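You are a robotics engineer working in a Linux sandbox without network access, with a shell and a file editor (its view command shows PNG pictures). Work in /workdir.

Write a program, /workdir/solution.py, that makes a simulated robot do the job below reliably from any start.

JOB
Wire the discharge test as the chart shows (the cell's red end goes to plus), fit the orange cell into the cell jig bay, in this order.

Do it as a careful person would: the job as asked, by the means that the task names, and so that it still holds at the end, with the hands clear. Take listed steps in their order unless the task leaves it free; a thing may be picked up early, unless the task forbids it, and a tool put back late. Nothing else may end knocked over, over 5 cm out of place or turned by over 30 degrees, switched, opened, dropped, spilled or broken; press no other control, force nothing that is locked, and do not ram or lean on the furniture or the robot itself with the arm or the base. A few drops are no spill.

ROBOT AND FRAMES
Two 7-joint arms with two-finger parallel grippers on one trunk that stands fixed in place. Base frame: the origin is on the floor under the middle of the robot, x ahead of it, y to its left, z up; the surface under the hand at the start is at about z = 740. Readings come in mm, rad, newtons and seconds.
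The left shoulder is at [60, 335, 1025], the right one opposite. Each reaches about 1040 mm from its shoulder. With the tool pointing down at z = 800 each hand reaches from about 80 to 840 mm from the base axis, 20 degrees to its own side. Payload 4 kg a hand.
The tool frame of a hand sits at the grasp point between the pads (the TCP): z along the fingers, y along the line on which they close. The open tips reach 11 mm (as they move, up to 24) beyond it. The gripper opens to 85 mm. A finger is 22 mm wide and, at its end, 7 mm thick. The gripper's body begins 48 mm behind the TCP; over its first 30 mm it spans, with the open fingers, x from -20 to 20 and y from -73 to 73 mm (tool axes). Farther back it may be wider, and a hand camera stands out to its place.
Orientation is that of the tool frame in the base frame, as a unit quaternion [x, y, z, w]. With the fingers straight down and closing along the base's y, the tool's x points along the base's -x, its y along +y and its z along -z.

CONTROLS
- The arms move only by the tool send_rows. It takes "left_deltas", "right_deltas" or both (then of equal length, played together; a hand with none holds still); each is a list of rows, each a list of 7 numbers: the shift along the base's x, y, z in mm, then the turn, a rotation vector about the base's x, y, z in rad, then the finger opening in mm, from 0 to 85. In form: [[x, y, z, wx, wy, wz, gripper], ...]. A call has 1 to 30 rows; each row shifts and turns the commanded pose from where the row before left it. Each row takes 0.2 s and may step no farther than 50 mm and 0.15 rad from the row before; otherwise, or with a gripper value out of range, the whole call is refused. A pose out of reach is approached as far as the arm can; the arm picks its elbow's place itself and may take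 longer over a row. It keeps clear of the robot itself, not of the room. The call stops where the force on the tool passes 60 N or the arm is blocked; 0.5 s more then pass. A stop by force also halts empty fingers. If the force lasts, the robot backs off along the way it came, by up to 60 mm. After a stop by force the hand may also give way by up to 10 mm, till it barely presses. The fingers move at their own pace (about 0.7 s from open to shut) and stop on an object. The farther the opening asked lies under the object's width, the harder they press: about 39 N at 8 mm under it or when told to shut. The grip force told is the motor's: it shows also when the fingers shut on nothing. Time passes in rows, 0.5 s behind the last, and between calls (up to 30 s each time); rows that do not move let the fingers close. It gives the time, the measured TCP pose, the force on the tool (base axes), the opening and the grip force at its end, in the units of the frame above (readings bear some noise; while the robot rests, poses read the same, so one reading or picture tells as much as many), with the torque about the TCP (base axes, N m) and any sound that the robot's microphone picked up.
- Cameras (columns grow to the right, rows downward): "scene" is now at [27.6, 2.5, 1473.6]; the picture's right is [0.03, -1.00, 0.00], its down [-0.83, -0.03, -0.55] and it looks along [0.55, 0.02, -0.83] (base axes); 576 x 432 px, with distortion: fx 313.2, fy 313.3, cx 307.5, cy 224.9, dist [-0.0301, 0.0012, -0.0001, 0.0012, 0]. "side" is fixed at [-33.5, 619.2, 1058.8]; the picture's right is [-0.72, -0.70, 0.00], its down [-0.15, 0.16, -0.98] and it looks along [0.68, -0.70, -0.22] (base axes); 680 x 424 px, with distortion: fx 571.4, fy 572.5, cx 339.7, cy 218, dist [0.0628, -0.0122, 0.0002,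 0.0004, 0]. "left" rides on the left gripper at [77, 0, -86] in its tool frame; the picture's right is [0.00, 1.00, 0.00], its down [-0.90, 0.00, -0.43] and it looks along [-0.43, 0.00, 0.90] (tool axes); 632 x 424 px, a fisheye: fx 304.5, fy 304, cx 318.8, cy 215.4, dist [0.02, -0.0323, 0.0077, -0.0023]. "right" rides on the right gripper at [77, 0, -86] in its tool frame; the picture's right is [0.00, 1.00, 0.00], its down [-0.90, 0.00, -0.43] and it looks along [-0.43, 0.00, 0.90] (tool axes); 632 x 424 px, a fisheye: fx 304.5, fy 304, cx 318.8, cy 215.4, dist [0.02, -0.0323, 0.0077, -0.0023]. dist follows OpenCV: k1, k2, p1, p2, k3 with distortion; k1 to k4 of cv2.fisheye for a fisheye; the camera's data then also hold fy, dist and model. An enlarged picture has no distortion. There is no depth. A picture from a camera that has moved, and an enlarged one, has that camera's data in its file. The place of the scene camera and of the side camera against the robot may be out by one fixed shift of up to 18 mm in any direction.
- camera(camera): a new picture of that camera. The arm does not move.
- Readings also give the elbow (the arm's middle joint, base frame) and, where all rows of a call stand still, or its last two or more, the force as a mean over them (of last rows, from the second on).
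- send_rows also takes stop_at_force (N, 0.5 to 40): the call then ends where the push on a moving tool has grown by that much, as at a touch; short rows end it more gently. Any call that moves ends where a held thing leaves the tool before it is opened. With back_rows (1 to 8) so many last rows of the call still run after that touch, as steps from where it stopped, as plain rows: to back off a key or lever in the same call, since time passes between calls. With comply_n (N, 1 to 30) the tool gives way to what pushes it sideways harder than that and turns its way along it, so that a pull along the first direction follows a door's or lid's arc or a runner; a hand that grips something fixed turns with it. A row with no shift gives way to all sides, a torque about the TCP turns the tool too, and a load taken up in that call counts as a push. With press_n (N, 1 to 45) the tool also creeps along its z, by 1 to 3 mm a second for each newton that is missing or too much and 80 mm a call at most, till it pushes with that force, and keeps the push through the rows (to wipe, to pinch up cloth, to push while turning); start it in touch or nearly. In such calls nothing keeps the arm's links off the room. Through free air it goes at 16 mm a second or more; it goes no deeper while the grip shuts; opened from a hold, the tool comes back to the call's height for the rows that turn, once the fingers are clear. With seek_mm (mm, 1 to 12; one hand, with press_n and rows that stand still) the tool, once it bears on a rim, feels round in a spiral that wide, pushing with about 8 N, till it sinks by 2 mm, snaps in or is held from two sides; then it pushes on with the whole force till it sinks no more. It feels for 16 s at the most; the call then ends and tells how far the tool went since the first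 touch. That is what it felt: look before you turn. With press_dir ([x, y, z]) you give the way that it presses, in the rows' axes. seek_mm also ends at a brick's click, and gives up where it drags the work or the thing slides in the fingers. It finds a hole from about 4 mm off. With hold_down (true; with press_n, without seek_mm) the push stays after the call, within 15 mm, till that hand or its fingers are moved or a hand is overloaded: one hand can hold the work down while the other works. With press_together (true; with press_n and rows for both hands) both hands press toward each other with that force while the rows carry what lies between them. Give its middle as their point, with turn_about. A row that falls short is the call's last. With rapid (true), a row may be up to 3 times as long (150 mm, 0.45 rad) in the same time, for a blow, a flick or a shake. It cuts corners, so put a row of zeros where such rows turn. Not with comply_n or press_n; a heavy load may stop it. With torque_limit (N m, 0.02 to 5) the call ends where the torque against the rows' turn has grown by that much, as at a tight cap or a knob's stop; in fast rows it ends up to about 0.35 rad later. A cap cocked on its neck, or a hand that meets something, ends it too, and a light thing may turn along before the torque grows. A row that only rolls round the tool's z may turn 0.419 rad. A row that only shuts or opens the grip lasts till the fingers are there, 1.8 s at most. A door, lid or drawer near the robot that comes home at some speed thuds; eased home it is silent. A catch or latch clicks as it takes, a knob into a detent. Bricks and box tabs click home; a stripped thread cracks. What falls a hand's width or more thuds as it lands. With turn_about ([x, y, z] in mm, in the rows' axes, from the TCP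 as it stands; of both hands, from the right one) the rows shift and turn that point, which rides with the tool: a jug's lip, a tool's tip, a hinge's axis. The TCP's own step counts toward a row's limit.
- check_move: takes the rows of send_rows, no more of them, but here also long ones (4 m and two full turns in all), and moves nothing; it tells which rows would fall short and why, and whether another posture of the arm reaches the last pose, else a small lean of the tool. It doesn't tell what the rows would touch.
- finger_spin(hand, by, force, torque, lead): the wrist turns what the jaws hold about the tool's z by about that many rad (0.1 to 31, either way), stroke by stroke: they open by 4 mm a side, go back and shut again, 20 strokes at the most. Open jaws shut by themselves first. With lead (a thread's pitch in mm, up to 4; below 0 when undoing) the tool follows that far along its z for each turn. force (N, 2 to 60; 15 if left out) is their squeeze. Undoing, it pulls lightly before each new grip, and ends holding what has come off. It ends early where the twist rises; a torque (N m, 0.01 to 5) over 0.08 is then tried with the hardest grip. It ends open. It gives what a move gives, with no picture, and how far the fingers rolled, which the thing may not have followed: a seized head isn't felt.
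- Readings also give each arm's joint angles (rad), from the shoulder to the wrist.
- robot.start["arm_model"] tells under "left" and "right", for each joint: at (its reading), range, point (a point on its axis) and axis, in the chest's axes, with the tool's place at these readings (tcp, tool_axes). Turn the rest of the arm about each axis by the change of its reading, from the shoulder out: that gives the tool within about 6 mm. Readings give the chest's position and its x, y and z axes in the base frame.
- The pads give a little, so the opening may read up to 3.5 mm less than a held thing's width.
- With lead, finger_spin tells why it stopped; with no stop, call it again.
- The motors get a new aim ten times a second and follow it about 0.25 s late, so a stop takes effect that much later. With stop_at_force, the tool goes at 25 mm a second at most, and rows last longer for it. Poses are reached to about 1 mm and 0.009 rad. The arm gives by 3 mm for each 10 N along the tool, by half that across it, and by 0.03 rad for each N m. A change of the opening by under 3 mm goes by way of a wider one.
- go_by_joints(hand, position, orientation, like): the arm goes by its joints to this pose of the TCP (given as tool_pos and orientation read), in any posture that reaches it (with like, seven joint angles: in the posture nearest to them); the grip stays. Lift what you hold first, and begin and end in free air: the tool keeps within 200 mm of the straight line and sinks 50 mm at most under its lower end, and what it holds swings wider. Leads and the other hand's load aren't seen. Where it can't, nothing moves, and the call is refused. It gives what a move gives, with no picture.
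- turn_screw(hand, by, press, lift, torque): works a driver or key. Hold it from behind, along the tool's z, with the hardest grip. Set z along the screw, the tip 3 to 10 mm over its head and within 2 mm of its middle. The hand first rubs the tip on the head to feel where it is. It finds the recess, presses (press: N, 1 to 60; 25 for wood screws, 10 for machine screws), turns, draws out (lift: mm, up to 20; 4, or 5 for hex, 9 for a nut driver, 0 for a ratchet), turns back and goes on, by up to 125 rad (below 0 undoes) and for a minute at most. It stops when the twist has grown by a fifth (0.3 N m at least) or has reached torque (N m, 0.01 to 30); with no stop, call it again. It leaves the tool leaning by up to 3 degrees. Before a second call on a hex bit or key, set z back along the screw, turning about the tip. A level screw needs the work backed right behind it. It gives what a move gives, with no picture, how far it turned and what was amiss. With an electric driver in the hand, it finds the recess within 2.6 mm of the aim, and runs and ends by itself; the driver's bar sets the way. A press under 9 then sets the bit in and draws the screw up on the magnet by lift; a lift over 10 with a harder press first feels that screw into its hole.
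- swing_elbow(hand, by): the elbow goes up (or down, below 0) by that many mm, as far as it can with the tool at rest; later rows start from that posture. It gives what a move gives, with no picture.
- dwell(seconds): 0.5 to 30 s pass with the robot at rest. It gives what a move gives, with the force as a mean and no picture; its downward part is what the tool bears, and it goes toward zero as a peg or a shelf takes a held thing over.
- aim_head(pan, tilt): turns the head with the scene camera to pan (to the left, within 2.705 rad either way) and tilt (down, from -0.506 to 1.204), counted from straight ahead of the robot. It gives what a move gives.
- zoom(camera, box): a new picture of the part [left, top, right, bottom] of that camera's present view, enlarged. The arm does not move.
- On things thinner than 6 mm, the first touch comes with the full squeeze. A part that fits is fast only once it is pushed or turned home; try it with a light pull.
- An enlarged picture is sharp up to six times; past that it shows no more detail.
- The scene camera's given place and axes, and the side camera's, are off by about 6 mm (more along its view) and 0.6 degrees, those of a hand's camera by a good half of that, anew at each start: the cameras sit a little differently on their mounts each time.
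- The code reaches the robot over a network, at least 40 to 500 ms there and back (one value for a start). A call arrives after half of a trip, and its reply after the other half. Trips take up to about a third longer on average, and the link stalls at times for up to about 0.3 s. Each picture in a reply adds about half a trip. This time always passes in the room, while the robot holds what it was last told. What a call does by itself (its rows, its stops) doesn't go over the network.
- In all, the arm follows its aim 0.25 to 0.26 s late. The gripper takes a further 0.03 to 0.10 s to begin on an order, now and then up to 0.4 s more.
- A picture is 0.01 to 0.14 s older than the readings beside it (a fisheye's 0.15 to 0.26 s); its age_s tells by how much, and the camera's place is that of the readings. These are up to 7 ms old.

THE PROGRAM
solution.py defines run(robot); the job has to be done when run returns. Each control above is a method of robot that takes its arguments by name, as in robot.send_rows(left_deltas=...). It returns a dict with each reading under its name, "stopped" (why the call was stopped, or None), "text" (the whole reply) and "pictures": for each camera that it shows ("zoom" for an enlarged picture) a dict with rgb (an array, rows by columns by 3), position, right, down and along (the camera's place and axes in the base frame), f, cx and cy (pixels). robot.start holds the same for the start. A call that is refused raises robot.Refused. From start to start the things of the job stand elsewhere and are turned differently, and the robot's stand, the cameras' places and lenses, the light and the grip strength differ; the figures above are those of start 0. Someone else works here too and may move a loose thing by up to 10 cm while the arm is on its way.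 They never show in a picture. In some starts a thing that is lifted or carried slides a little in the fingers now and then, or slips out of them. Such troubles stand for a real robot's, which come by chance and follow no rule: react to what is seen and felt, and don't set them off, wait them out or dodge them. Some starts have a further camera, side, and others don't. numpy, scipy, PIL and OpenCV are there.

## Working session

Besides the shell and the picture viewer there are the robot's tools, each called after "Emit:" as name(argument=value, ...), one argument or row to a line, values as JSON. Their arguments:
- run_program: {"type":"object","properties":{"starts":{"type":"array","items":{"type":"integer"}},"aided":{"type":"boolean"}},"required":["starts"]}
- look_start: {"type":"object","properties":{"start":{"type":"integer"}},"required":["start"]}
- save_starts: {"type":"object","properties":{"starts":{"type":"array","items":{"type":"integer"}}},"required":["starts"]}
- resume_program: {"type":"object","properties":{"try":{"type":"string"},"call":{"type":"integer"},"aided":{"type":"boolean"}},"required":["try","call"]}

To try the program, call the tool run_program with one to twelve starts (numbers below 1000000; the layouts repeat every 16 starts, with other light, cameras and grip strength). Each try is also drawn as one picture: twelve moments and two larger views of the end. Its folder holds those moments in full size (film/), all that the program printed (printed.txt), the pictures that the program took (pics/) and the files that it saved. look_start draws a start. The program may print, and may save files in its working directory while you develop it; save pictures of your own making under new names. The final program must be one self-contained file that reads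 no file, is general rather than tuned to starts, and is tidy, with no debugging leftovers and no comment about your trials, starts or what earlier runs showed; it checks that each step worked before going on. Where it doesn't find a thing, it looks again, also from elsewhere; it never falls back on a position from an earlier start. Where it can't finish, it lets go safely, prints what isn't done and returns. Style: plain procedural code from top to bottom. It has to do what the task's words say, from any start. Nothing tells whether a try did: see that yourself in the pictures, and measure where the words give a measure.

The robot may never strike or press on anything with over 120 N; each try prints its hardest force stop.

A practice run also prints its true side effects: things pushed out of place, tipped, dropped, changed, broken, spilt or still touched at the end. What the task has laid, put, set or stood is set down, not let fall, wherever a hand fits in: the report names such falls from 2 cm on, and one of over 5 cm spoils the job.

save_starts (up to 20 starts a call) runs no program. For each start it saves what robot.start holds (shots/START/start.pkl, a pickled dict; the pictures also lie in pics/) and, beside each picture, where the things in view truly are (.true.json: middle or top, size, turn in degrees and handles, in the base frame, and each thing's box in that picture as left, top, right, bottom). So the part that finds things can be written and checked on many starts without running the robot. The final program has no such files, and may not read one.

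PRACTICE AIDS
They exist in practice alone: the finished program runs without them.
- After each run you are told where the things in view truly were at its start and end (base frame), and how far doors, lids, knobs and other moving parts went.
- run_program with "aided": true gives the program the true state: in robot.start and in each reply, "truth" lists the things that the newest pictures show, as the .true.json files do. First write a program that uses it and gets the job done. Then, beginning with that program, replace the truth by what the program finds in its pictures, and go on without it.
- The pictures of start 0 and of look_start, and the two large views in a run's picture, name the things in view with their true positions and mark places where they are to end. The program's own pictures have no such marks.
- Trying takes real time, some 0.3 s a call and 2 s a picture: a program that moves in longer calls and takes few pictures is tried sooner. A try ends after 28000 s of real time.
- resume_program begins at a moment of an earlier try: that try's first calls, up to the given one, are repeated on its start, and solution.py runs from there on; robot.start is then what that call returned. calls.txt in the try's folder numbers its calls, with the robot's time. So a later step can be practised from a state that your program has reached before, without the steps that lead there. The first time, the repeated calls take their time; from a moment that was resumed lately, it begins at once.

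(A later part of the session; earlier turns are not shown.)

```bash
cd /workdir; ls; wc -l src/*.py; cat src/10_head.py src/20_motion.py
```

```text
__pycache__
c1.py
c10.py
c11.py
c12.py
c13.py
c14.py
c15.py
c16.py
c2.py
c3.py
c4.py
c5.py
c6.py
c7.py
c8.py
c9.py
chk.py
ds.py
e1.py
e2.py
e3.py
e4.py
e5.py
e6.py
e7.py
geo1.py
geo2.py
lg.sh
lg2.py
lg3.sh
lib.py
mk.sh
mont.py
pics
runs
shots
solution.py
src
start0
v
xlib.py
   66 src/10_head.py
  138 src/20_motion.py
   60 src/30_camera.py
  151 src/40_survey.py
  319 src/50_leads.py
  160 src/60_grasps.py
  187 src/70_wiring.py
  159 src/80_cell.py
   22 src/90_run.py
   68 src/dev.py
   21 src/t57.py
   15 src/tA.py
   16 src/tB.py
   38 src/tC.py
 1420 total
"""Wire the four-wire discharge test as its chart shows, then fit the orange cell.

All work is planned in the bench frame. Its origin lies on the bench under the middle of the
cell jig's front, x points into the instruments, y to the left and z up. Lengths are in mm,
angles in degrees. A tool pose is a place, a yaw about z and a forward lean of the fingers.
"""
import itertools

import cv2
import numpy as np
from scipy import ndimage, optimize, sparse, spatial
from scipy.spatial.transform import Rotation

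# The instruments: each socket's y and whether its ring is red, each box's y span and height.
SOCKETS = {"V-": (160, False), "V+": (120, True), "S-": (60, False), "S+": (20, True),
           "F-": (-20, False), "F+": (-60, True), "IN": (-115, False), "OUT": (-155, False),
           "L+": (-210, True), "L-": (-250, False)}
SOCKET_Z = 36.0
SOCKET_RING = 17.0
BOXES = [(95, 185, 90), (-85, 85, 64), (-175, -95, 63), (-275, -185, 100)]
BOX_DEPTH = 100.0

# The chart: each lead's left and right socket.
CHART = {"green": ("V-", "S-"), "yellow": ("V+", "S+"), "black": ("F-", "IN"),
         "red": ("F+", "L+"), "white": ("OUT", "L-")}

# A plug, measured along its axis from the middle of its square body.
PLUG_HALF = np.array([15.0, 6.0, 6.0])
PIN_TIP = 31.0
SEATED_GAP = 1.0
LATCHED_GAP = 2.0
CABLE_BALL = 3.0
MASK_SWELL = {"green": 0.1, "yellow": 0.4, "black": -0.3, "red": 0.4, "white": 0.2}

# The cell, and where its middle lies in the jig's bay.
CELL_LENGTH = 70.0
CELL_RADIUS = 10.5
BAY = np.array([40.7, 0.0, 77.0])

# The robot.
HANDS = ("left", "right")
SIDE = {"left": 1, "right": -1}
WORK_Y = {"left": 50, "right": -130}
CAMERA_IN_TOOL = np.array([77.0, 0.0, -86.0])
CAMERA_AXES = np.array([[0.0, 1.0, 0.0], [-0.903, 0.0, -0.43], [-0.43, 0.0, 0.903]]).T
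POSTURE = [-0.4, 0.95, -1.25, 1.6, 0.95, 1.35, 2.15]
FINGER_MARK = np.array([11.0, 0.0, 21.0])
# How far the fingertips reach beyond the tool point, by opening.
TIP_REACH = np.array([(12, 24.6), (30, 23.7), (50, 21.2), (70, 16.4), (85, 11.0)]).T
# By height over the fingertips: how far the hand stands out beside its opening, ahead and behind.
HAND_SHAPE = np.array([(0, 7, 11, 11), (8, 7, 11, 11), (9, 12, 11, 11), (36, 12, 11, 11), (38, 17, 20, 20),
                       (44, 31, 20, 20), (51, 34, 20, 20), (84, 58, 20, 20), (87, 60, 40, 100)]).T
WRIST_SPAN = (-62.0, 178.0)
GENTLE = 5.0
PLUG_LEAN = 8.0
CARRY_Z = 90.0
BENCH_HEIGHT = 740.0
TRAVEL_Z = 150.0
UP = np.array([0.0, 0.0, 1.0])
AHEAD = np.array([1.0, 0.0, 0.0])
CORNERS = np.array(list(itertools.product((-1, 1), repeat=3)))


class Trouble(Exception):
    """The job cannot go on."""


# ---------------------------------------------------------------- moving

def turn(axis, degrees):
    return Rotation.from_euler(axis, degrees, degrees=True).as_matrix()


def heading(yaw):
    return np.array([np.cos(np.radians(yaw)), np.sin(np.radians(yaw)), 0.0])


def lattice(*coordinates):
    return np.array(list(itertools.product(*coordinates)))


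def tool_axes(yaw, lean):
    return turn("z", yaw) @ turn("y", 180.0 - lean)


def wrist_yaw(hand, yaw):
    """The same yaw within the span that this hand's wrist can turn through."""
    return SIDE[hand] * ((SIDE[hand] * yaw + 85.0) % 360.0 - 85.0)


def tool_frame(job, hand):
    """The measured place and axes of the tool in the bench frame."""
    origin, axes = job["bench"][hand]
    reading = job["reading"]
    place = axes.T @ (np.array(reading[hand + "_tool_pos"], float) - origin)
    return place, axes.T @ Rotation.from_quat(reading[hand + "_orientation"]).as_matrix()


def tool_pose(job, hand):
    place, axes = tool_frame(job, hand)
    yaw = np.degrees(np.arctan2(-axes[0, 1], axes[1, 1]))
    lean = np.degrees(np.arctan2(axes[:, 2] @ heading(yaw), -axes[2, 2]))
    return place, wrist_yaw(hand, yaw), lean


def grip_width(job, hand):
    return job["reading"][hand + "_grip_width"]


def send(job, hand, steps, **options):
    """Play steps (shift and turn in the bench frame); tell whether they ran to their end."""
    axes = job["bench"][hand][1]
    rows = [[*map(float, axes @ s[:3]), *map(float, axes @ s[3:]), float(job["opening"][hand])]
            for s in np.array(steps, float)]
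    for first in range(0, len(rows), 30):
        reply = job["robot"].send_rows(**{hand + "_deltas": rows[first:first + 30]}, **options)
        job["reading"] = reply
        if reply["stopped"]:
            return False
    return True


def rest(job, hand, rows=2, **options):
    return send(job, hand, np.zeros((rows, 6)), **options)


def set_grip(job, hand, opening):
    job["opening"][hand] = opening
    rest(job, hand, 1)


def path_steps(job, hand, place, yaw, lean, step):
    """Steps along a straight line from the measured pose to the given one."""
    start, axes = tool_frame(job, hand)
    _, yaw0, lean0 = tool_pose(job, hand)
    yaw = wrist_yaw(hand, yaw)
    angle = np.hypot(yaw - yaw0, lean - lean0)
    count = int(max(1, np.ceil(np.linalg.norm(place - start) / step), np.ceil(angle / 6.5)))
    steps = []
    for share in np.arange(1, count + 1) / count:
        following = tool_axes(yaw0 + share * (yaw - yaw0), lean0 + share * (lean - lean0))
        steps.append([*(place - start) / count,
                      *Rotation.from_matrix(following @ axes.T).as_rotvec()])
        axes = following
    return steps


def move(job, hand, place, yaw=None, lean=None, step=40.0, within=None, still=0, **options):
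    """Go to a pose and tell whether it was reached; with `within`, correct till it is that near."""
    _, yaw0, lean0 = tool_pose(job, hand)
    pose = np.array(place, float), yaw0 if yaw is None else yaw, lean0 if lean is None else lean
    for _ in range(4 if within else 2):
        steps = path_steps(job, hand, *pose, step) + [[0.0] * 6] * still
        if not send(job, hand, steps, **options):
            return False
        miss = np.linalg.norm(tool_frame(job, hand)[0] - pose[0])
        if miss < (within or 8.0):
            break
    return miss < 8.0 and abs(tool_pose(job, hand)[1] - wrist_yaw(hand, pose[1])) < 4


def shift(job, hand, by, **options):
    return move(job, hand, tool_frame(job, hand)[0] + by, **options)


def rise(job, hand, z):
    """Go straight up, unless the tool is that high already."""
    missing = z - tool_frame(job, hand)[0][2]
    if missing >= 4:
        shift(job, hand, missing * UP)


def press(job, hand, way, force, rows=6, **options):
    direction = [float(c) for c in job["bench"][hand][1] @ way]
    return rest(job, hand, rows, press_n=force, press_dir=direction, **options)


def park(job, hand):
    """Take the hand up and to its own side, out of the way of the other."""
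    origin, axes = job["bench"][hand]
    place = axes.T @ ([460.0, SIDE[hand] * 370.0, BENCH_HEIGHT + 290.0] - origin)
    if np.linalg.norm(tool_frame(job, hand)[0] - place) > 15:
        rise(job, hand, TRAVEL_Z)
        move(job, hand, place, 0.0, 0.0, step=48.0)


def mend_posture(job, hand):
    """Keep the elbow up and outward, where the arm has room in all its joints."""
    joints = job["reading"][hand + "_joint angles"]
    if joints[1] > 0.4 and -1.9 < joints[2] < -0.7 and abs(joints[4]) < 2:
        return
    rise(job, hand, TRAVEL_Z + 100)
    try:
        job["reading"] = job["robot"].go_by_joints(
            hand=hand, position=[430.0, SIDE[hand] * 200.0, BENCH_HEIGHT + 290.0],
            orientation=[0.0, 1.0, 0.0, 0.0], like=POSTURE)
    except job["robot"].Refused as refusal:
        print(f"The {hand} arm keeps its posture: {refusal}")


def take_over(job, hand):
    park(job, "left" if hand == "right" else "right")
    mend_posture(job, hand)
```

```bash
cd /workdir; cat src/80_cell.py src/90_run.py
```

```text
# ---------------------------------------------------------------- the cell

def sight_cell(view, tone, z):
    """Where the cell's middle appears on the level z, and the heading of its red end; or None."""
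    warm, green, light = tones(view, tone)
    millimetre = view["f"] / (view["place"][2] - z)
    orange = (warm > 1.1) & (green > -0.3) & (green < 0.19 * warm) & (light > -0.7)
    red = (warm > 1.1) & (green <= -0.3)
    solid = morph(morph(orange | red, cv2.MORPH_CLOSE, 6 * millimetre), cv2.MORPH_OPEN, 8 * millimetre)
    patches, count = ndimage.label(solid)
    spots = at_height(view, pixel_grid(view), z)[..., :2].astype(np.float32)
    for patch in (patches == k for k in range(1, count + 1)):
        middle, sides, angle = cv2.minAreaRect(spots[patch])
        if (0.85 < max(sides) / CELL_LENGTH < 1.6 and 2.4 < max(sides) / (min(sides) + 0.1) < 4.2
                and orange[patch].mean() > 0.55 and red[patch].mean() > 0.04):
            angle += 90 * (sides[1] > sides[0])
            toward_red = (spots[patch & red].mean(0) - middle) @ heading(angle)[:2]
            return np.r_[middle, z], angle + 180 * (toward_red < 0)
    return None


def crossing(views, spots):
    """The point nearest to the lines from each view's camera through its spot."""
    lines = [spot - view["place"] for view, spot in zip(views, spots)]
    across = [np.eye(3) - np.outer(line, line) / (line @ line) for line in lines]
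    return np.linalg.solve(sum(across), sum(a @ spot for a, spot in zip(across, spots)))


def place_cell(views, tone, z):
    """The middle and heading of a cell whose outline would appear as it does in these views."""
    sightings = [sight_cell(view, tone, z) for view in views]
    if not all(sightings):
        return None
    way = sum(heading(angle) for _, angle in sightings)
    toward_red = np.degrees(np.arctan2(way[1], way[0]))
    shape = np.array([turn("z", toward_red) @ turn("x", angle) @ [end * CELL_LENGTH / 2, CELL_RADIUS, 0]
                      for end in (-1, 1) for angle in range(0, 360, 15)])
    middle = seen = crossing(views, [spot for spot, _ in sightings])
    for _ in range(3):
        outlines = [at_height(view, project(view, middle + shape), z)[:, :2] for view in views]
        expected = [np.r_[cv2.minAreaRect(points.astype(np.float32))[0], z] for points in outlines]
        middle = middle + seen - crossing(views, expected)
    middle[2] = max(middle[2], CELL_RADIUS + 2)
    return middle, toward_red, views


def measure_cell(job, hand, rough):
    """The cell's middle and heading, with the two close views that show it; or None."""
    views = [look_down(job, hand, [min(rough[0] - 10, -3), rough[1] + y, 256], rough, 85, job["wired"])
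             for y in (55, -55)]
    return place_cell(views, job["tone"][hand], rough[2])


def find_cell(job, hand):
    for x, y in [(-110, 230), (-30, 130), (-150, 60), (-110, -130), (-170, 280), (-30, -60)]:
        view = look_from(job, hand, np.array([x, y, 320.0]), 0.0, 0.0, [x + 20, y, 0], 200)
        sighting = sight_cell(view, job["tone"][hand], CELL_RADIUS + 3)
        cell = sighting and measure_cell(job, hand, sighting[0])
        if cell:
            return cell
    raise Trouble("the orange cell was not found")


def plus_heading(job, hand):
    """The heading from the bay's middle to the red plus sign beside it."""
    for x in (-3, -40):
        view = look_from(job, hand, np.array([x, 0.0, 270.0]), 0.0, 0.0, BAY, 85)
        warm, green, _ = tones(view, job["tone"][hand])
        red = ((warm > 1.1) & (green < -0.3)).astype(np.float32)
        patch = lattice(range(-9, 10), range(-9, 10), [BOXES[1][2] - BAY[2]])
        shares = {yaw: sample(red, project(view, BAY + 60 * heading(yaw) + patch)).mean()
                  for yaw in (90, -90)}
        if max(shares.values()) > 0.03 > min(shares.values()):
            return max(shares, key=shares.get)
    raise Trouble("the bay's plus sign was not found")


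def cell_grasp(job, hand, middle, toward_red, views):
    """A grasp of the cell by its two ends, leaning clear of the instruments where they are near."""
    yaw = toward_red - 90 if within_wrist(hand, toward_red - 90) else toward_red + 90
    balls = fixed_points(views, middle, job["wired"])
    balls = balls[balls[:, 2] > middle[2] + CELL_RADIUS]
    options = []
    for lean in (0.0, -12.0, 12.0, -24.0, 24.0):
        grasp = middle + (3.5 + abs(lean) / 7) * UP, yaw, lean, 85.0
        options.append((hand_gaps(balls, *grasp[:3], 50.0).min(initial=15.0) - abs(lean) / 10, grasp))
    return max(options, key=lambda option: option[0])[1]


def holds_cell(job, hand):
    return abs(grip_width(job, hand) - CELL_LENGTH) < 3


def cell_route(origin, way, home):
    """From a grasp along `way` to above the bay: low over the leads, and round the voltmeter."""
    high = max(origin[2] + 25, home[2] + 26)
    low = high if origin[2] > 60 else max(origin[2] + 25, 70.0)
    lifted = origin + way * (low - origin[2]) / way[2]
    detour = [[min(lifted[0], -75.0), lifted[1], low], [-75.0, home[1], low], [-75.0, home[1], high]]
    return [lifted, *(detour if low < high else []), [*home[:2], high]]


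def carry_cell(job, hand, middle, toward_red, views, plus):
    """Take the cell to the bay and lower it in, with its red end toward plus; tell whether it got there."""
    take(job, hand, *cell_grasp(job, hand, middle, toward_red, views))
    if not holds_cell(job, hand):
        let_go(job, hand, 85.0)
        return False
    origin, axes = tool_frame(job, hand)
    _, yaw, lean = tool_pose(job, hand)
    final = wrist_yaw(hand, yaw + plus - toward_red)
    home = BAY - tool_axes(final, 0.0) @ ((middle - origin) @ axes * [1, 0, 1])
    route = cell_route(origin, axes[:, 2], home)
    for pose in [(place, yaw, lean) for place in route] + [(route[-1], final, 0.0)]:
        move(job, hand, *pose, step=15.0)
        if not holds_cell(job, hand):
            let_go(job, hand, 85.0)
            return False
    move(job, hand, home + 16 * UP, final, 0.0, step=4.0, within=0.4, stop_at_force=GENTLE)
    move(job, hand, home - UP, final, 0.0, step=2.0, stop_at_force=GENTLE)
    if holds_cell(job, hand) and tool_frame(job, hand)[0][2] > home[2] + 4:
        press(job, hand, -UP, 8, rows=3, seek_mm=5)
    let_go(job, hand, 80.0)
    return True


def press_cell(job, hand):
    """Press lightly on the cell with shut fingers; tell whether it lies on the bay's floor."""
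    job["opening"][hand] = 0.0
    top = BAY + (CELL_RADIUS + TIP_REACH[1, 0] - 1) * UP
    move(job, hand, top + 25 * UP, 0.0, 0.0, still=3)
    move(job, hand, top - 5 * UP, step=2.0, stop_at_force=8.0)
    height = tool_frame(job, hand)[0][2] - top[2]
    rise(job, hand, TRAVEL_Z)
    return abs(height) < 2.5


def cell_in_bay(cell, plus):
    return (np.abs(cell[0] - BAY) < [4.0, 4.0, 9.0]).all() and heading(cell[1]) @ heading(plus) > 0.99


def fit_cell(job):
    hand = "left"
    take_over(job, hand)
    plus = plus_heading(job, hand)
    cell = find_cell(job, hand)
    for _ in range(6):
        lowered = carry_cell(job, hand, *cell, plus)
        cell = (lowered and measure_cell(job, hand, BAY)) or find_cell(job, hand)
        if cell_in_bay(cell, plus):
            flat = press_cell(job, hand)
            cell = measure_cell(job, hand, BAY) or find_cell(job, hand)
            if flat and cell_in_bay(cell, plus):
                job["cell fitted"] = True
                return
        mend_posture(job, hand)
    raise Trouble("the cell would not settle in the bay")


# ---------------------------------------------------------------- the job

def run(robot):
    job = new_job(robot)
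    try:
        find_instruments(job)
        for hand in ("right", "left"):
            calibrate(job, hand)
        wire_all(job)
        fit_cell(job)
        wire_all(job)
    except (Trouble, robot.Refused) as trouble:
        print(f"Stopping: {trouble}")
    for hand in HANDS:
        park(job, hand)
    for colour, sockets in CHART.items():
        for socket in set(sockets) - job["wired"]:
            print(f"Not done: the {colour} lead is not seated in {socket}.")
    if not job["cell fitted"]:
        print("Not done: the cell is not fitted into the bay.")
```

```bash
cd /workdir; cat src/60_grasps.py src/70_wiring.py
```

```text
# ---------------------------------------------------------------- choosing where to take hold

def hand_gaps(balls, tips, yaw, lean, opening):
    """Each ball's distance from a hand in this pose, with all between its fingers.

    Cables give way to the hand's flanks, so they only count against the fingertips' path.
    """
    x, y, z = ((balls[:, :3] - tips) @ tool_axes(yaw, lean)).T
    height = np.where(balls[:, 3] < CABLE_BALL, 0.0, balls[:, 3] - z)
    beside, ahead, behind = (np.interp(height, HAND_SHAPE[0], row) for row in HAND_SHAPE[1:])
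    beyond = np.array([np.abs(y) - opening / 2 - beside, np.maximum(-x - ahead, x - behind), z])
    distance = np.linalg.norm(np.maximum(beyond, 0), axis=0) + np.minimum(beyond.max(0), 0)
    return distance - balls[:, 3]


def grasp_room(balls, grasp, entry, softness):
    """The room that the open fingers have as they come down `entry` away from a grasp and close in.

    A cable on the bench that they brush counts by `softness`. One that hangs must never get
    between them, where it would hook on a finger.
    """
    tips, *attitude = grasp
    thin = balls[:, 3] < CABLE_BALL
    solids, cables = balls[~thin], balls[thin]
    path = np.linspace(tips + entry, tips + entry[2] * UP, 1 + int(np.hypot(*entry[:2]) / 12))
    hard = min(hand_gaps(solids, place, *attitude).min(initial=np.inf) for place in [*path, tips])
    gaps = hand_gaps(cables, tips + entry, *attitude)
    passed_over = cables[:, 2] < tips[2] + entry[2] + 4
    gaps[passed_over] = np.minimum(gaps[passed_over], hand_gaps(cables[passed_over], tips, *attitude))
    weights = np.where(gaps > 0, 1.0, np.where(cables[:, 2] > tips[2] + 11, 1.5, softness))
    return min(hard, (gaps * weights).min(initial=2.0))


def entries(yaw, rise_behind):
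    """Offsets from a grasp at which the fingers may come down, the shortest first."""
    offsets = [-behind * heading(yaw) + beside * heading(yaw + 90)
               + UP * (12 if beside else 5 * (behind != 0)) + UP * max(behind * rise_behind, 0)
               for behind in range(-20, 61, 10) for beside in (0, -12, 12, -22, 22, -32, 32)]
    return sorted(offsets, key=np.linalg.norm)


def within_wrist(hand, yaw):
    return WRIST_SPAN[0] <= SIDE[hand] * wrist_yaw(hand, yaw) <= WRIST_SPAN[1]


def levelled(plug):
    """The plug's pose, set flat on the bench where it is that within what the pictures can tell."""
    if plug[2] < 8 and -3 < plug[4] < 4.5:
        return np.r_[plug[:2], PLUG_HALF[2], plug[3], 0.0, plug[5]]
    return plug


def surroundings(plug, colour, cloud):
    """The balls near a plug that are not its own."""
    others = []
    for shade, balls in cloud.items():
        x, y, z = ((balls[:, :3] - plug[:3]) @ plug_axes(plug)).T
        thin = balls[:, 3] < CABLE_BALL
        body = (shade in (colour, "metal")) & (np.abs(y) < 7) & (x > -80) & (x < 20) & ((z < 14) | ~thin)
        pin = (shade != "fixed") & (np.abs(y) < 4) & (x > 13) & (x < 36) & (z < 14)
        balls = balls.copy()
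        balls[(z < -2) & thin, 2] = 2.0
        others.append(balls[~body & ~pin & (np.hypot(x, y) < 125)])
    return np.concatenate(others)


def way_out(plug, balls, entry):
    """The shift that brings a held plug out from under what hangs over it, and whether it does."""
    axes = plug_axes(np.r_[plug[:4], min(plug[4], 0.0), 0.0])
    shifts = [entry + (6 - min(entry[2], 6)) * UP - back * axes[:, 0] for back in range(0, 41, 10)]
    for by in shifts:
        x, y, z = ((balls[:, :3] - plug[:3] - by * [1, 1, 0]) @ axes).T
        over = (x > 0) & (x < PIN_TIP + 2) & (np.abs(y) < 10) & (z > 1)
        if over.sum() < 3 and along_plug(plug, PIN_TIP)[0] + by[0] < -3:
            return by, True
    return shifts[2], False


def plug_grasp(hand, plug, colour, cloud):
    """The roomiest grasp of a plug's body: its score, the hand's pose, and the ways in and out."""
    best = -np.inf, None, None, None
    if not within_wrist(hand, plug[3]) or np.abs(plug[4:]).max() > 30:
        return best
    balls = surroundings(plug, colour, cloud)
    for entry in entries(plug[3], -np.tan(np.radians(plug[4]))):
        leaving, clear = way_out(plug, balls, entry)
        for opening, behind, (lean, sink) in itertools.product(
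                (20.0, 17.0), (4.0, 8.0), [(PLUG_LEAN, 2.0), (PLUG_LEAN, 0.3), (17.0, 0.6)]):
            effort = (0.02 * np.linalg.norm(entry) + 0.012 * np.linalg.norm(leaving - entry)
                      + 1.5 * (not clear) + 0.15 * (20 - opening)
                      + 0.05 * (behind - 4 + lean - PLUG_LEAN) + 0.1 * (2 - sink))
            if 2.0 - effort > best[0]:
                grasp = along_plug(plug, -behind) - sink * UP, plug[3], lean + plug[4], opening
                score = grasp_room(balls, grasp, entry, 0.25) - effort
                best = max(best, (score, grasp, entry, leaving), key=lambda option: option[0])
    return best


def cable_course(balls, end):
    """Along the cable from a plug at `end`: each point's way from it, place and heading toward it."""
    balls = balls[np.unique(np.round(balls[:, :3] / 2.5), axis=0, return_index=True)[1]]
    gaps = spatial.distance.squareform(spatial.distance.pdist(balls[:, :3] * [1, 1, 2.5]))
    first = np.linalg.norm(balls[:, :3] - end, axis=1).argmin()
    ways = sparse.csgraph.dijkstra(np.where(gaps < 20, gaps, 0), indices=first)
    course = []
    for k in np.flatnonzero((ways > 38) & (ways < 120) & (balls[:, 3] < CABLE_BALL)):
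        near = (gaps[k] < 10) & (np.abs(ways - ways[k]) < 14)
        middle = balls[near, :3].mean(0)
        _, spreads, directions = np.linalg.svd(balls[near, :2] - middle[:2])
        if near.sum() >= 5 and spreads[1] < 0.25 * spreads[0]:
            toward = -directions[0] * np.sign((balls[near, :2] - middle[:2]) @ directions[0] @ ways[near])
            course.append((ways[near].mean(), middle, np.degrees(np.arctan2(toward[1], toward[0]))))
    return course


def cable_grasp(hand, end, colour, cloud, wanted_way):
    """The roomiest pinch of the cable behind a plug.

    It gives the score, the hand's pose, the way in, the length from there to the plug, and the
    cable's heading toward the plug.
    """
    own = cloud[colour]
    foreign = np.concatenate([balls for shade, balls in cloud.items() if shade not in (colour, "metal")])
    best = -np.inf, None, None, 0.0, 0.0
    for way, place, toward in cable_course(own, end) if len(own) else []:
        beside = np.abs((own[:, :3] - place) @ heading(toward + 90)) > 4.5
        balls = np.concatenate([foreign, own[beside]])
        balls = balls[np.linalg.norm(balls[:, :2] - place[:2], axis=1) < 100]
        yaw = toward if within_wrist(hand, toward) else toward + 180
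        grasp = place - UP * min(5.0, place[2] + 1.0), yaw, 0.0, 12.0
        for entry in entries(toward, 0.0)[:19]:
            effort = 0.02 * abs(way - wanted_way) + 0.03 * place[2] + 0.04 * np.linalg.norm(entry)
            if 2.0 - effort > best[0]:
                score = grasp_room(balls, grasp, entry, 1.0) - effort
                best = max(best, (score, grasp, entry, way, toward), key=lambda option: option[0])
    return best


def clear_spot(job, hand, colour, socket, end):
    """The freest place, and a heading that the cable will keep, for a plug that now lies at `end`."""
    outward = 1 if socket == CHART[colour][0] else -1
    mate = CHART[colour][outward > 0]
    anchored = mate in job["wired"]
    best = np.array([-75.0, SOCKETS[mate][0] + 100 * outward if anchored else end[1], PLUG_HALF[2]])
    _, cloud = survey(job, hand, best - 20 * AHEAD)
    own = cloud[colour]
    balls = np.concatenate([own[(own[:, 3] > 4) & (np.linalg.norm(own[:, :3] - end, axis=1) > 25)]]
                           + [balls for shade, balls in cloud.items() if shade not in (colour, "metal")])
    options = []
    for x, y in itertools.product(range(-60, 16, 10), range(-36, 37, 6) if anchored else range(-66, 67, 6)):
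        spot = best + [x, y, 0]
        yaw = -0.5 * outward * spot[0] * anchored
        along, across, _ = np.abs((balls[:, :3] - spot) @ turn("z", yaw)).T
        room = (np.hypot(np.maximum(along - 25, 0), across) - balls[:, 3]).min()
        inward = not anchored and y * outward < -20
        stale = np.linalg.norm(spot - end) < 15
        options.append((min(room, 22.0) - 0.05 * np.hypot(x, y) - 6.0 * (stale or inward), spot, yaw))
    return max(options, key=lambda option: option[0])[1:]


# ---------------------------------------------------------------- wiring

def take(job, hand, tips, yaw, lean, opening, entry=np.zeros(3)):
    """Come down, `entry` away from the grasp, close in and shut: the width held, or 0 where barred."""
    way = tool_axes(yaw, lean)[:, 2]
    place = tips - way * np.interp(opening, *TIP_REACH)
    low = place + entry
    job["opening"][hand] = opening
    rise(job, hand, TRAVEL_Z)
    if not all(move(job, hand, low - way * back, yaw, lean) for back in (TRAVEL_Z - low[2], 55)):
        return 0.0
    for point in [low, place + min(entry[2], 12) * UP] if entry.any() else [place - 10 * way]:
        if not move(job, hand, point, yaw, lean, step=5.0, within=0.6, stop_at_force=GENTLE):
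            return 0.0
    move(job, hand, place, yaw, lean, step=2.0, stop_at_force=GENTLE)
    if np.linalg.norm(tool_frame(job, hand)[0] - place) > 3.0:
        return 0.0
    set_grip(job, hand, 0.0)
    rest(job, hand, 1)
    return grip_width(job, hand)


def let_go(job, hand, opening):
    """Open the fingers and draw them up and away."""
    set_grip(job, hand, opening)
    place, axes = tool_frame(job, hand)
    shift(job, hand, -axes[:, 2] * max(110.0 - place[2], 20.0), step=15.0)


def set_down(job, hand, z, opening):
    """Lower what the hand holds till the tool is at z or it touches, and let go."""
    shift(job, hand, (z - tool_frame(job, hand)[0][2]) * UP, step=5.0, stop_at_force=GENTLE)
    let_go(job, hand, opening)


def holds_plug(job, hand):
    return 10.8 < grip_width(job, hand) < 13.4


def push_home(job, hand, home):
    """Push the held plug ahead, feeling for the hole if need be; tell whether it went in."""
    def push(force):
        move(job, hand, home + 25 * AHEAD, step=2.0, stop_at_force=force)
        return "snap" in job["reading"]["text"]

    def short():
        return home[0] - tool_frame(job, hand)[0][0]

    snapped = push(GENTLE) or push(15.0)
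    if not snapped and holds_plug(job, hand) and short() > 4.0:
        press(job, hand, AHEAD, 18, rows=3, seek_mm=6)
        snapped = "snap" in job["reading"]["text"]
    if holds_plug(job, hand) and (snapped or short() < 8.0):
        snapped |= push(20.0)
    return snapped or -4.0 < short() < 1.5


def plug_in(job, hand, plug, grasp, entry, leaving, socket):
    """Carry a plug to its socket and seat it, or else put it back."""
    take(job, hand, *grasp, entry)
    if not holds_plug(job, hand):
        let_go(job, hand, grasp[3])
        return
    origin, axes = tool_frame(job, hand)
    _, yaw, lean = tool_pose(job, hand)
    level = lean - plug[4]
    home = seated_pose(socket)[:3] - tool_axes(0.0, level) @ ((plug[:3] - origin) @ axes * [1, 0, 1])
    ready = home - 30 * AHEAD
    free = origin + leaving
    route = [(free, yaw, lean), ([*free[:2], CARRY_Z], yaw, lean),
             ([min(free[0], ready[0]), free[1], CARRY_Z], yaw, lean),
             ([*ready[:2], CARRY_Z], 0.0, level), (ready, 0.0, level)]
    for done, pose in enumerate(route):
        if not move(job, hand, *pose, step=5.0, stop_at_force=8.0) or not holds_plug(job, hand):
            break
    else:
        move(job, hand, ready, 0.0, level, within=0.5)
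        if push_home(job, hand, home):
            let_go(job, hand, 21.0)
            return
        done = len(route)
    if grip_width(job, hand) > 3:
        for pose in reversed(route[:done]):
            move(job, hand, *pose, step=15.0)
        set_down(job, hand, origin[2], grasp[3])
    else:
        let_go(job, hand, grasp[3])


def reseat(job, hand, socket, gap):
    """Push home a plug that stands out of its socket; lay it on the bench if pushing fails twice.

    From above, a plug on the bench under the socket looks much alike, so tell whether one was felt.
    """
    plug = seated_pose(socket)[:3] - gap * AHEAD
    take(job, hand, plug - 6 * AHEAD - 2 * UP, 0.0, PLUG_LEAN, 24.0)
    felt = grip_width(job, hand) > 6
    if not holds_plug(job, hand):
        let_go(job, hand, 24.0)
    elif push_home(job, hand, tool_frame(job, hand)[0] + gap * AHEAD) or socket not in job["pushed"]:
        let_go(job, hand, 21.0)
    else:
        shift(job, hand, -45 * AHEAD, step=5.0)
        set_down(job, hand, 29.0, 20.0)
    job["pushed"].add(socket)
    return felt


def move_end(job, hand, grasp, entry, way, toward, spot, facing):
    """Draw a plug out by its cable and lay it on the spot with this heading."""
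    if not 0.4 < take(job, hand, *grasp, entry) < 6.0:
        let_go(job, hand, 20.0)
        return
    yaw = SIDE[hand] * np.clip(SIDE[hand] * wrist_yaw(hand, grasp[1] - toward + facing), *WRIST_SPAN)
    free = tool_frame(job, hand)[0] + [*entry[:2], 4.0]
    high = min(way + 80.0, 130.0)
    drawn = free - 25 * heading(toward)
    end = np.r_[spot[:2], 34.0] - way * heading(facing)
    beyond = end + (10 + way / 2) * heading(facing)
    for place, turned in [(free, grasp[1]), (drawn + 40 * UP, grasp[1]), ([*drawn[:2], high], grasp[1]),
                          ([*beyond[:2], high], yaw), (end, yaw)]:
        move(job, hand, place, turned, 0.0, step=5.0, stop_at_force=GENTLE)
    set_down(job, hand, end[2], 30.0)


def work_on_end(job, hand, colour, end, socket, tries):
    """Plug a loose end in, or bring it into the clear first.

    The more tries it has had where it lies, the sooner it is moved by its cable. A lead lifted so
    with both ends loose tends to flip into a loop, so its other end gets a turn before that.
    """
    views, cloud = survey(job, hand, end - 12 * AHEAD)
    plugs = [levelled(p) for p in find_plugs(views, colour) if np.linalg.norm(p[:3] - end) < 20]
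    room, *grasp = plug_grasp(hand, plugs[0], colour, cloud) if plugs else [-np.inf]
    if room <= (-3.0, 1.0, np.inf)[tries % 3]:
        if tries == 0 and job["wired"].isdisjoint(CHART[colour]):
            return
        pinch_room, *pinch = cable_grasp(hand, plugs[0][:3] if plugs else end, colour, cloud,
                                         38 + 20 * (tries // 2))
        if pinch_room > (-np.inf if tries % 3 == 2 else min(room + 3.0, -2.0)):
            move_end(job, hand, *pinch, *clear_spot(job, hand, colour, socket, end))
            return
    if room > -np.inf:
        plug_in(job, hand, plugs[0], *grasp, socket)


def next_end(ends, sockets, tried):
    """The end to work on, its socket, and how many tries it has had where it lies.

    The end with the longer way goes first, as that draws the cable clear of the other.
    """
    choices = [(end, socket, sum(np.linalg.norm(end[:2] - place) < 15 for place in tried))
               for end, socket in zip(ends, sockets)]
    return min(choices, key=lambda c: (c[2], -abs(c[0][1] - SOCKETS[c[1]][0])))


def wire_lead(job, colour):
    """Work on a lead till both its plugs are seen seated; tell whether they were so already."""
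    nearer = "left" if SOCKETS[CHART[colour][0]][0] > 0 else "right"
    tried = []
    for attempt in range(11):
        take_over(job, nearer)
        gaps = inspect_sockets(job, nearer, colour)
        free = [socket for socket in CHART[colour] if socket not in job["wired"]]
        if not free or attempt == 10:
            return attempt == 0
        if any(reseat(job, nearer, socket, gaps[socket]) for socket in free if gaps[socket] is not None):
            continue
        ends = loose_ends(job, nearer, colour, len(free))
        if not ends:
            return False
        end, socket, tries = next_end(ends, free, tried)
        tried.append(end[:2])
        hand = nearer if abs(end[3]) < 55 else "left" if end[3] > 0 else "right"
        take_over(job, hand)
        work_on_end(job, hand, colour, end[:3], socket, tries)


def wire_all(job):
    """Go over the leads till one whole round finds nothing left to do."""
    for _ in range(4):
        if all([wire_lead(job, colour) for colour in CHART]):
            return
    if len(job["wired"]) < len(SOCKETS):
        raise Trouble("not every plug could be seated")
```

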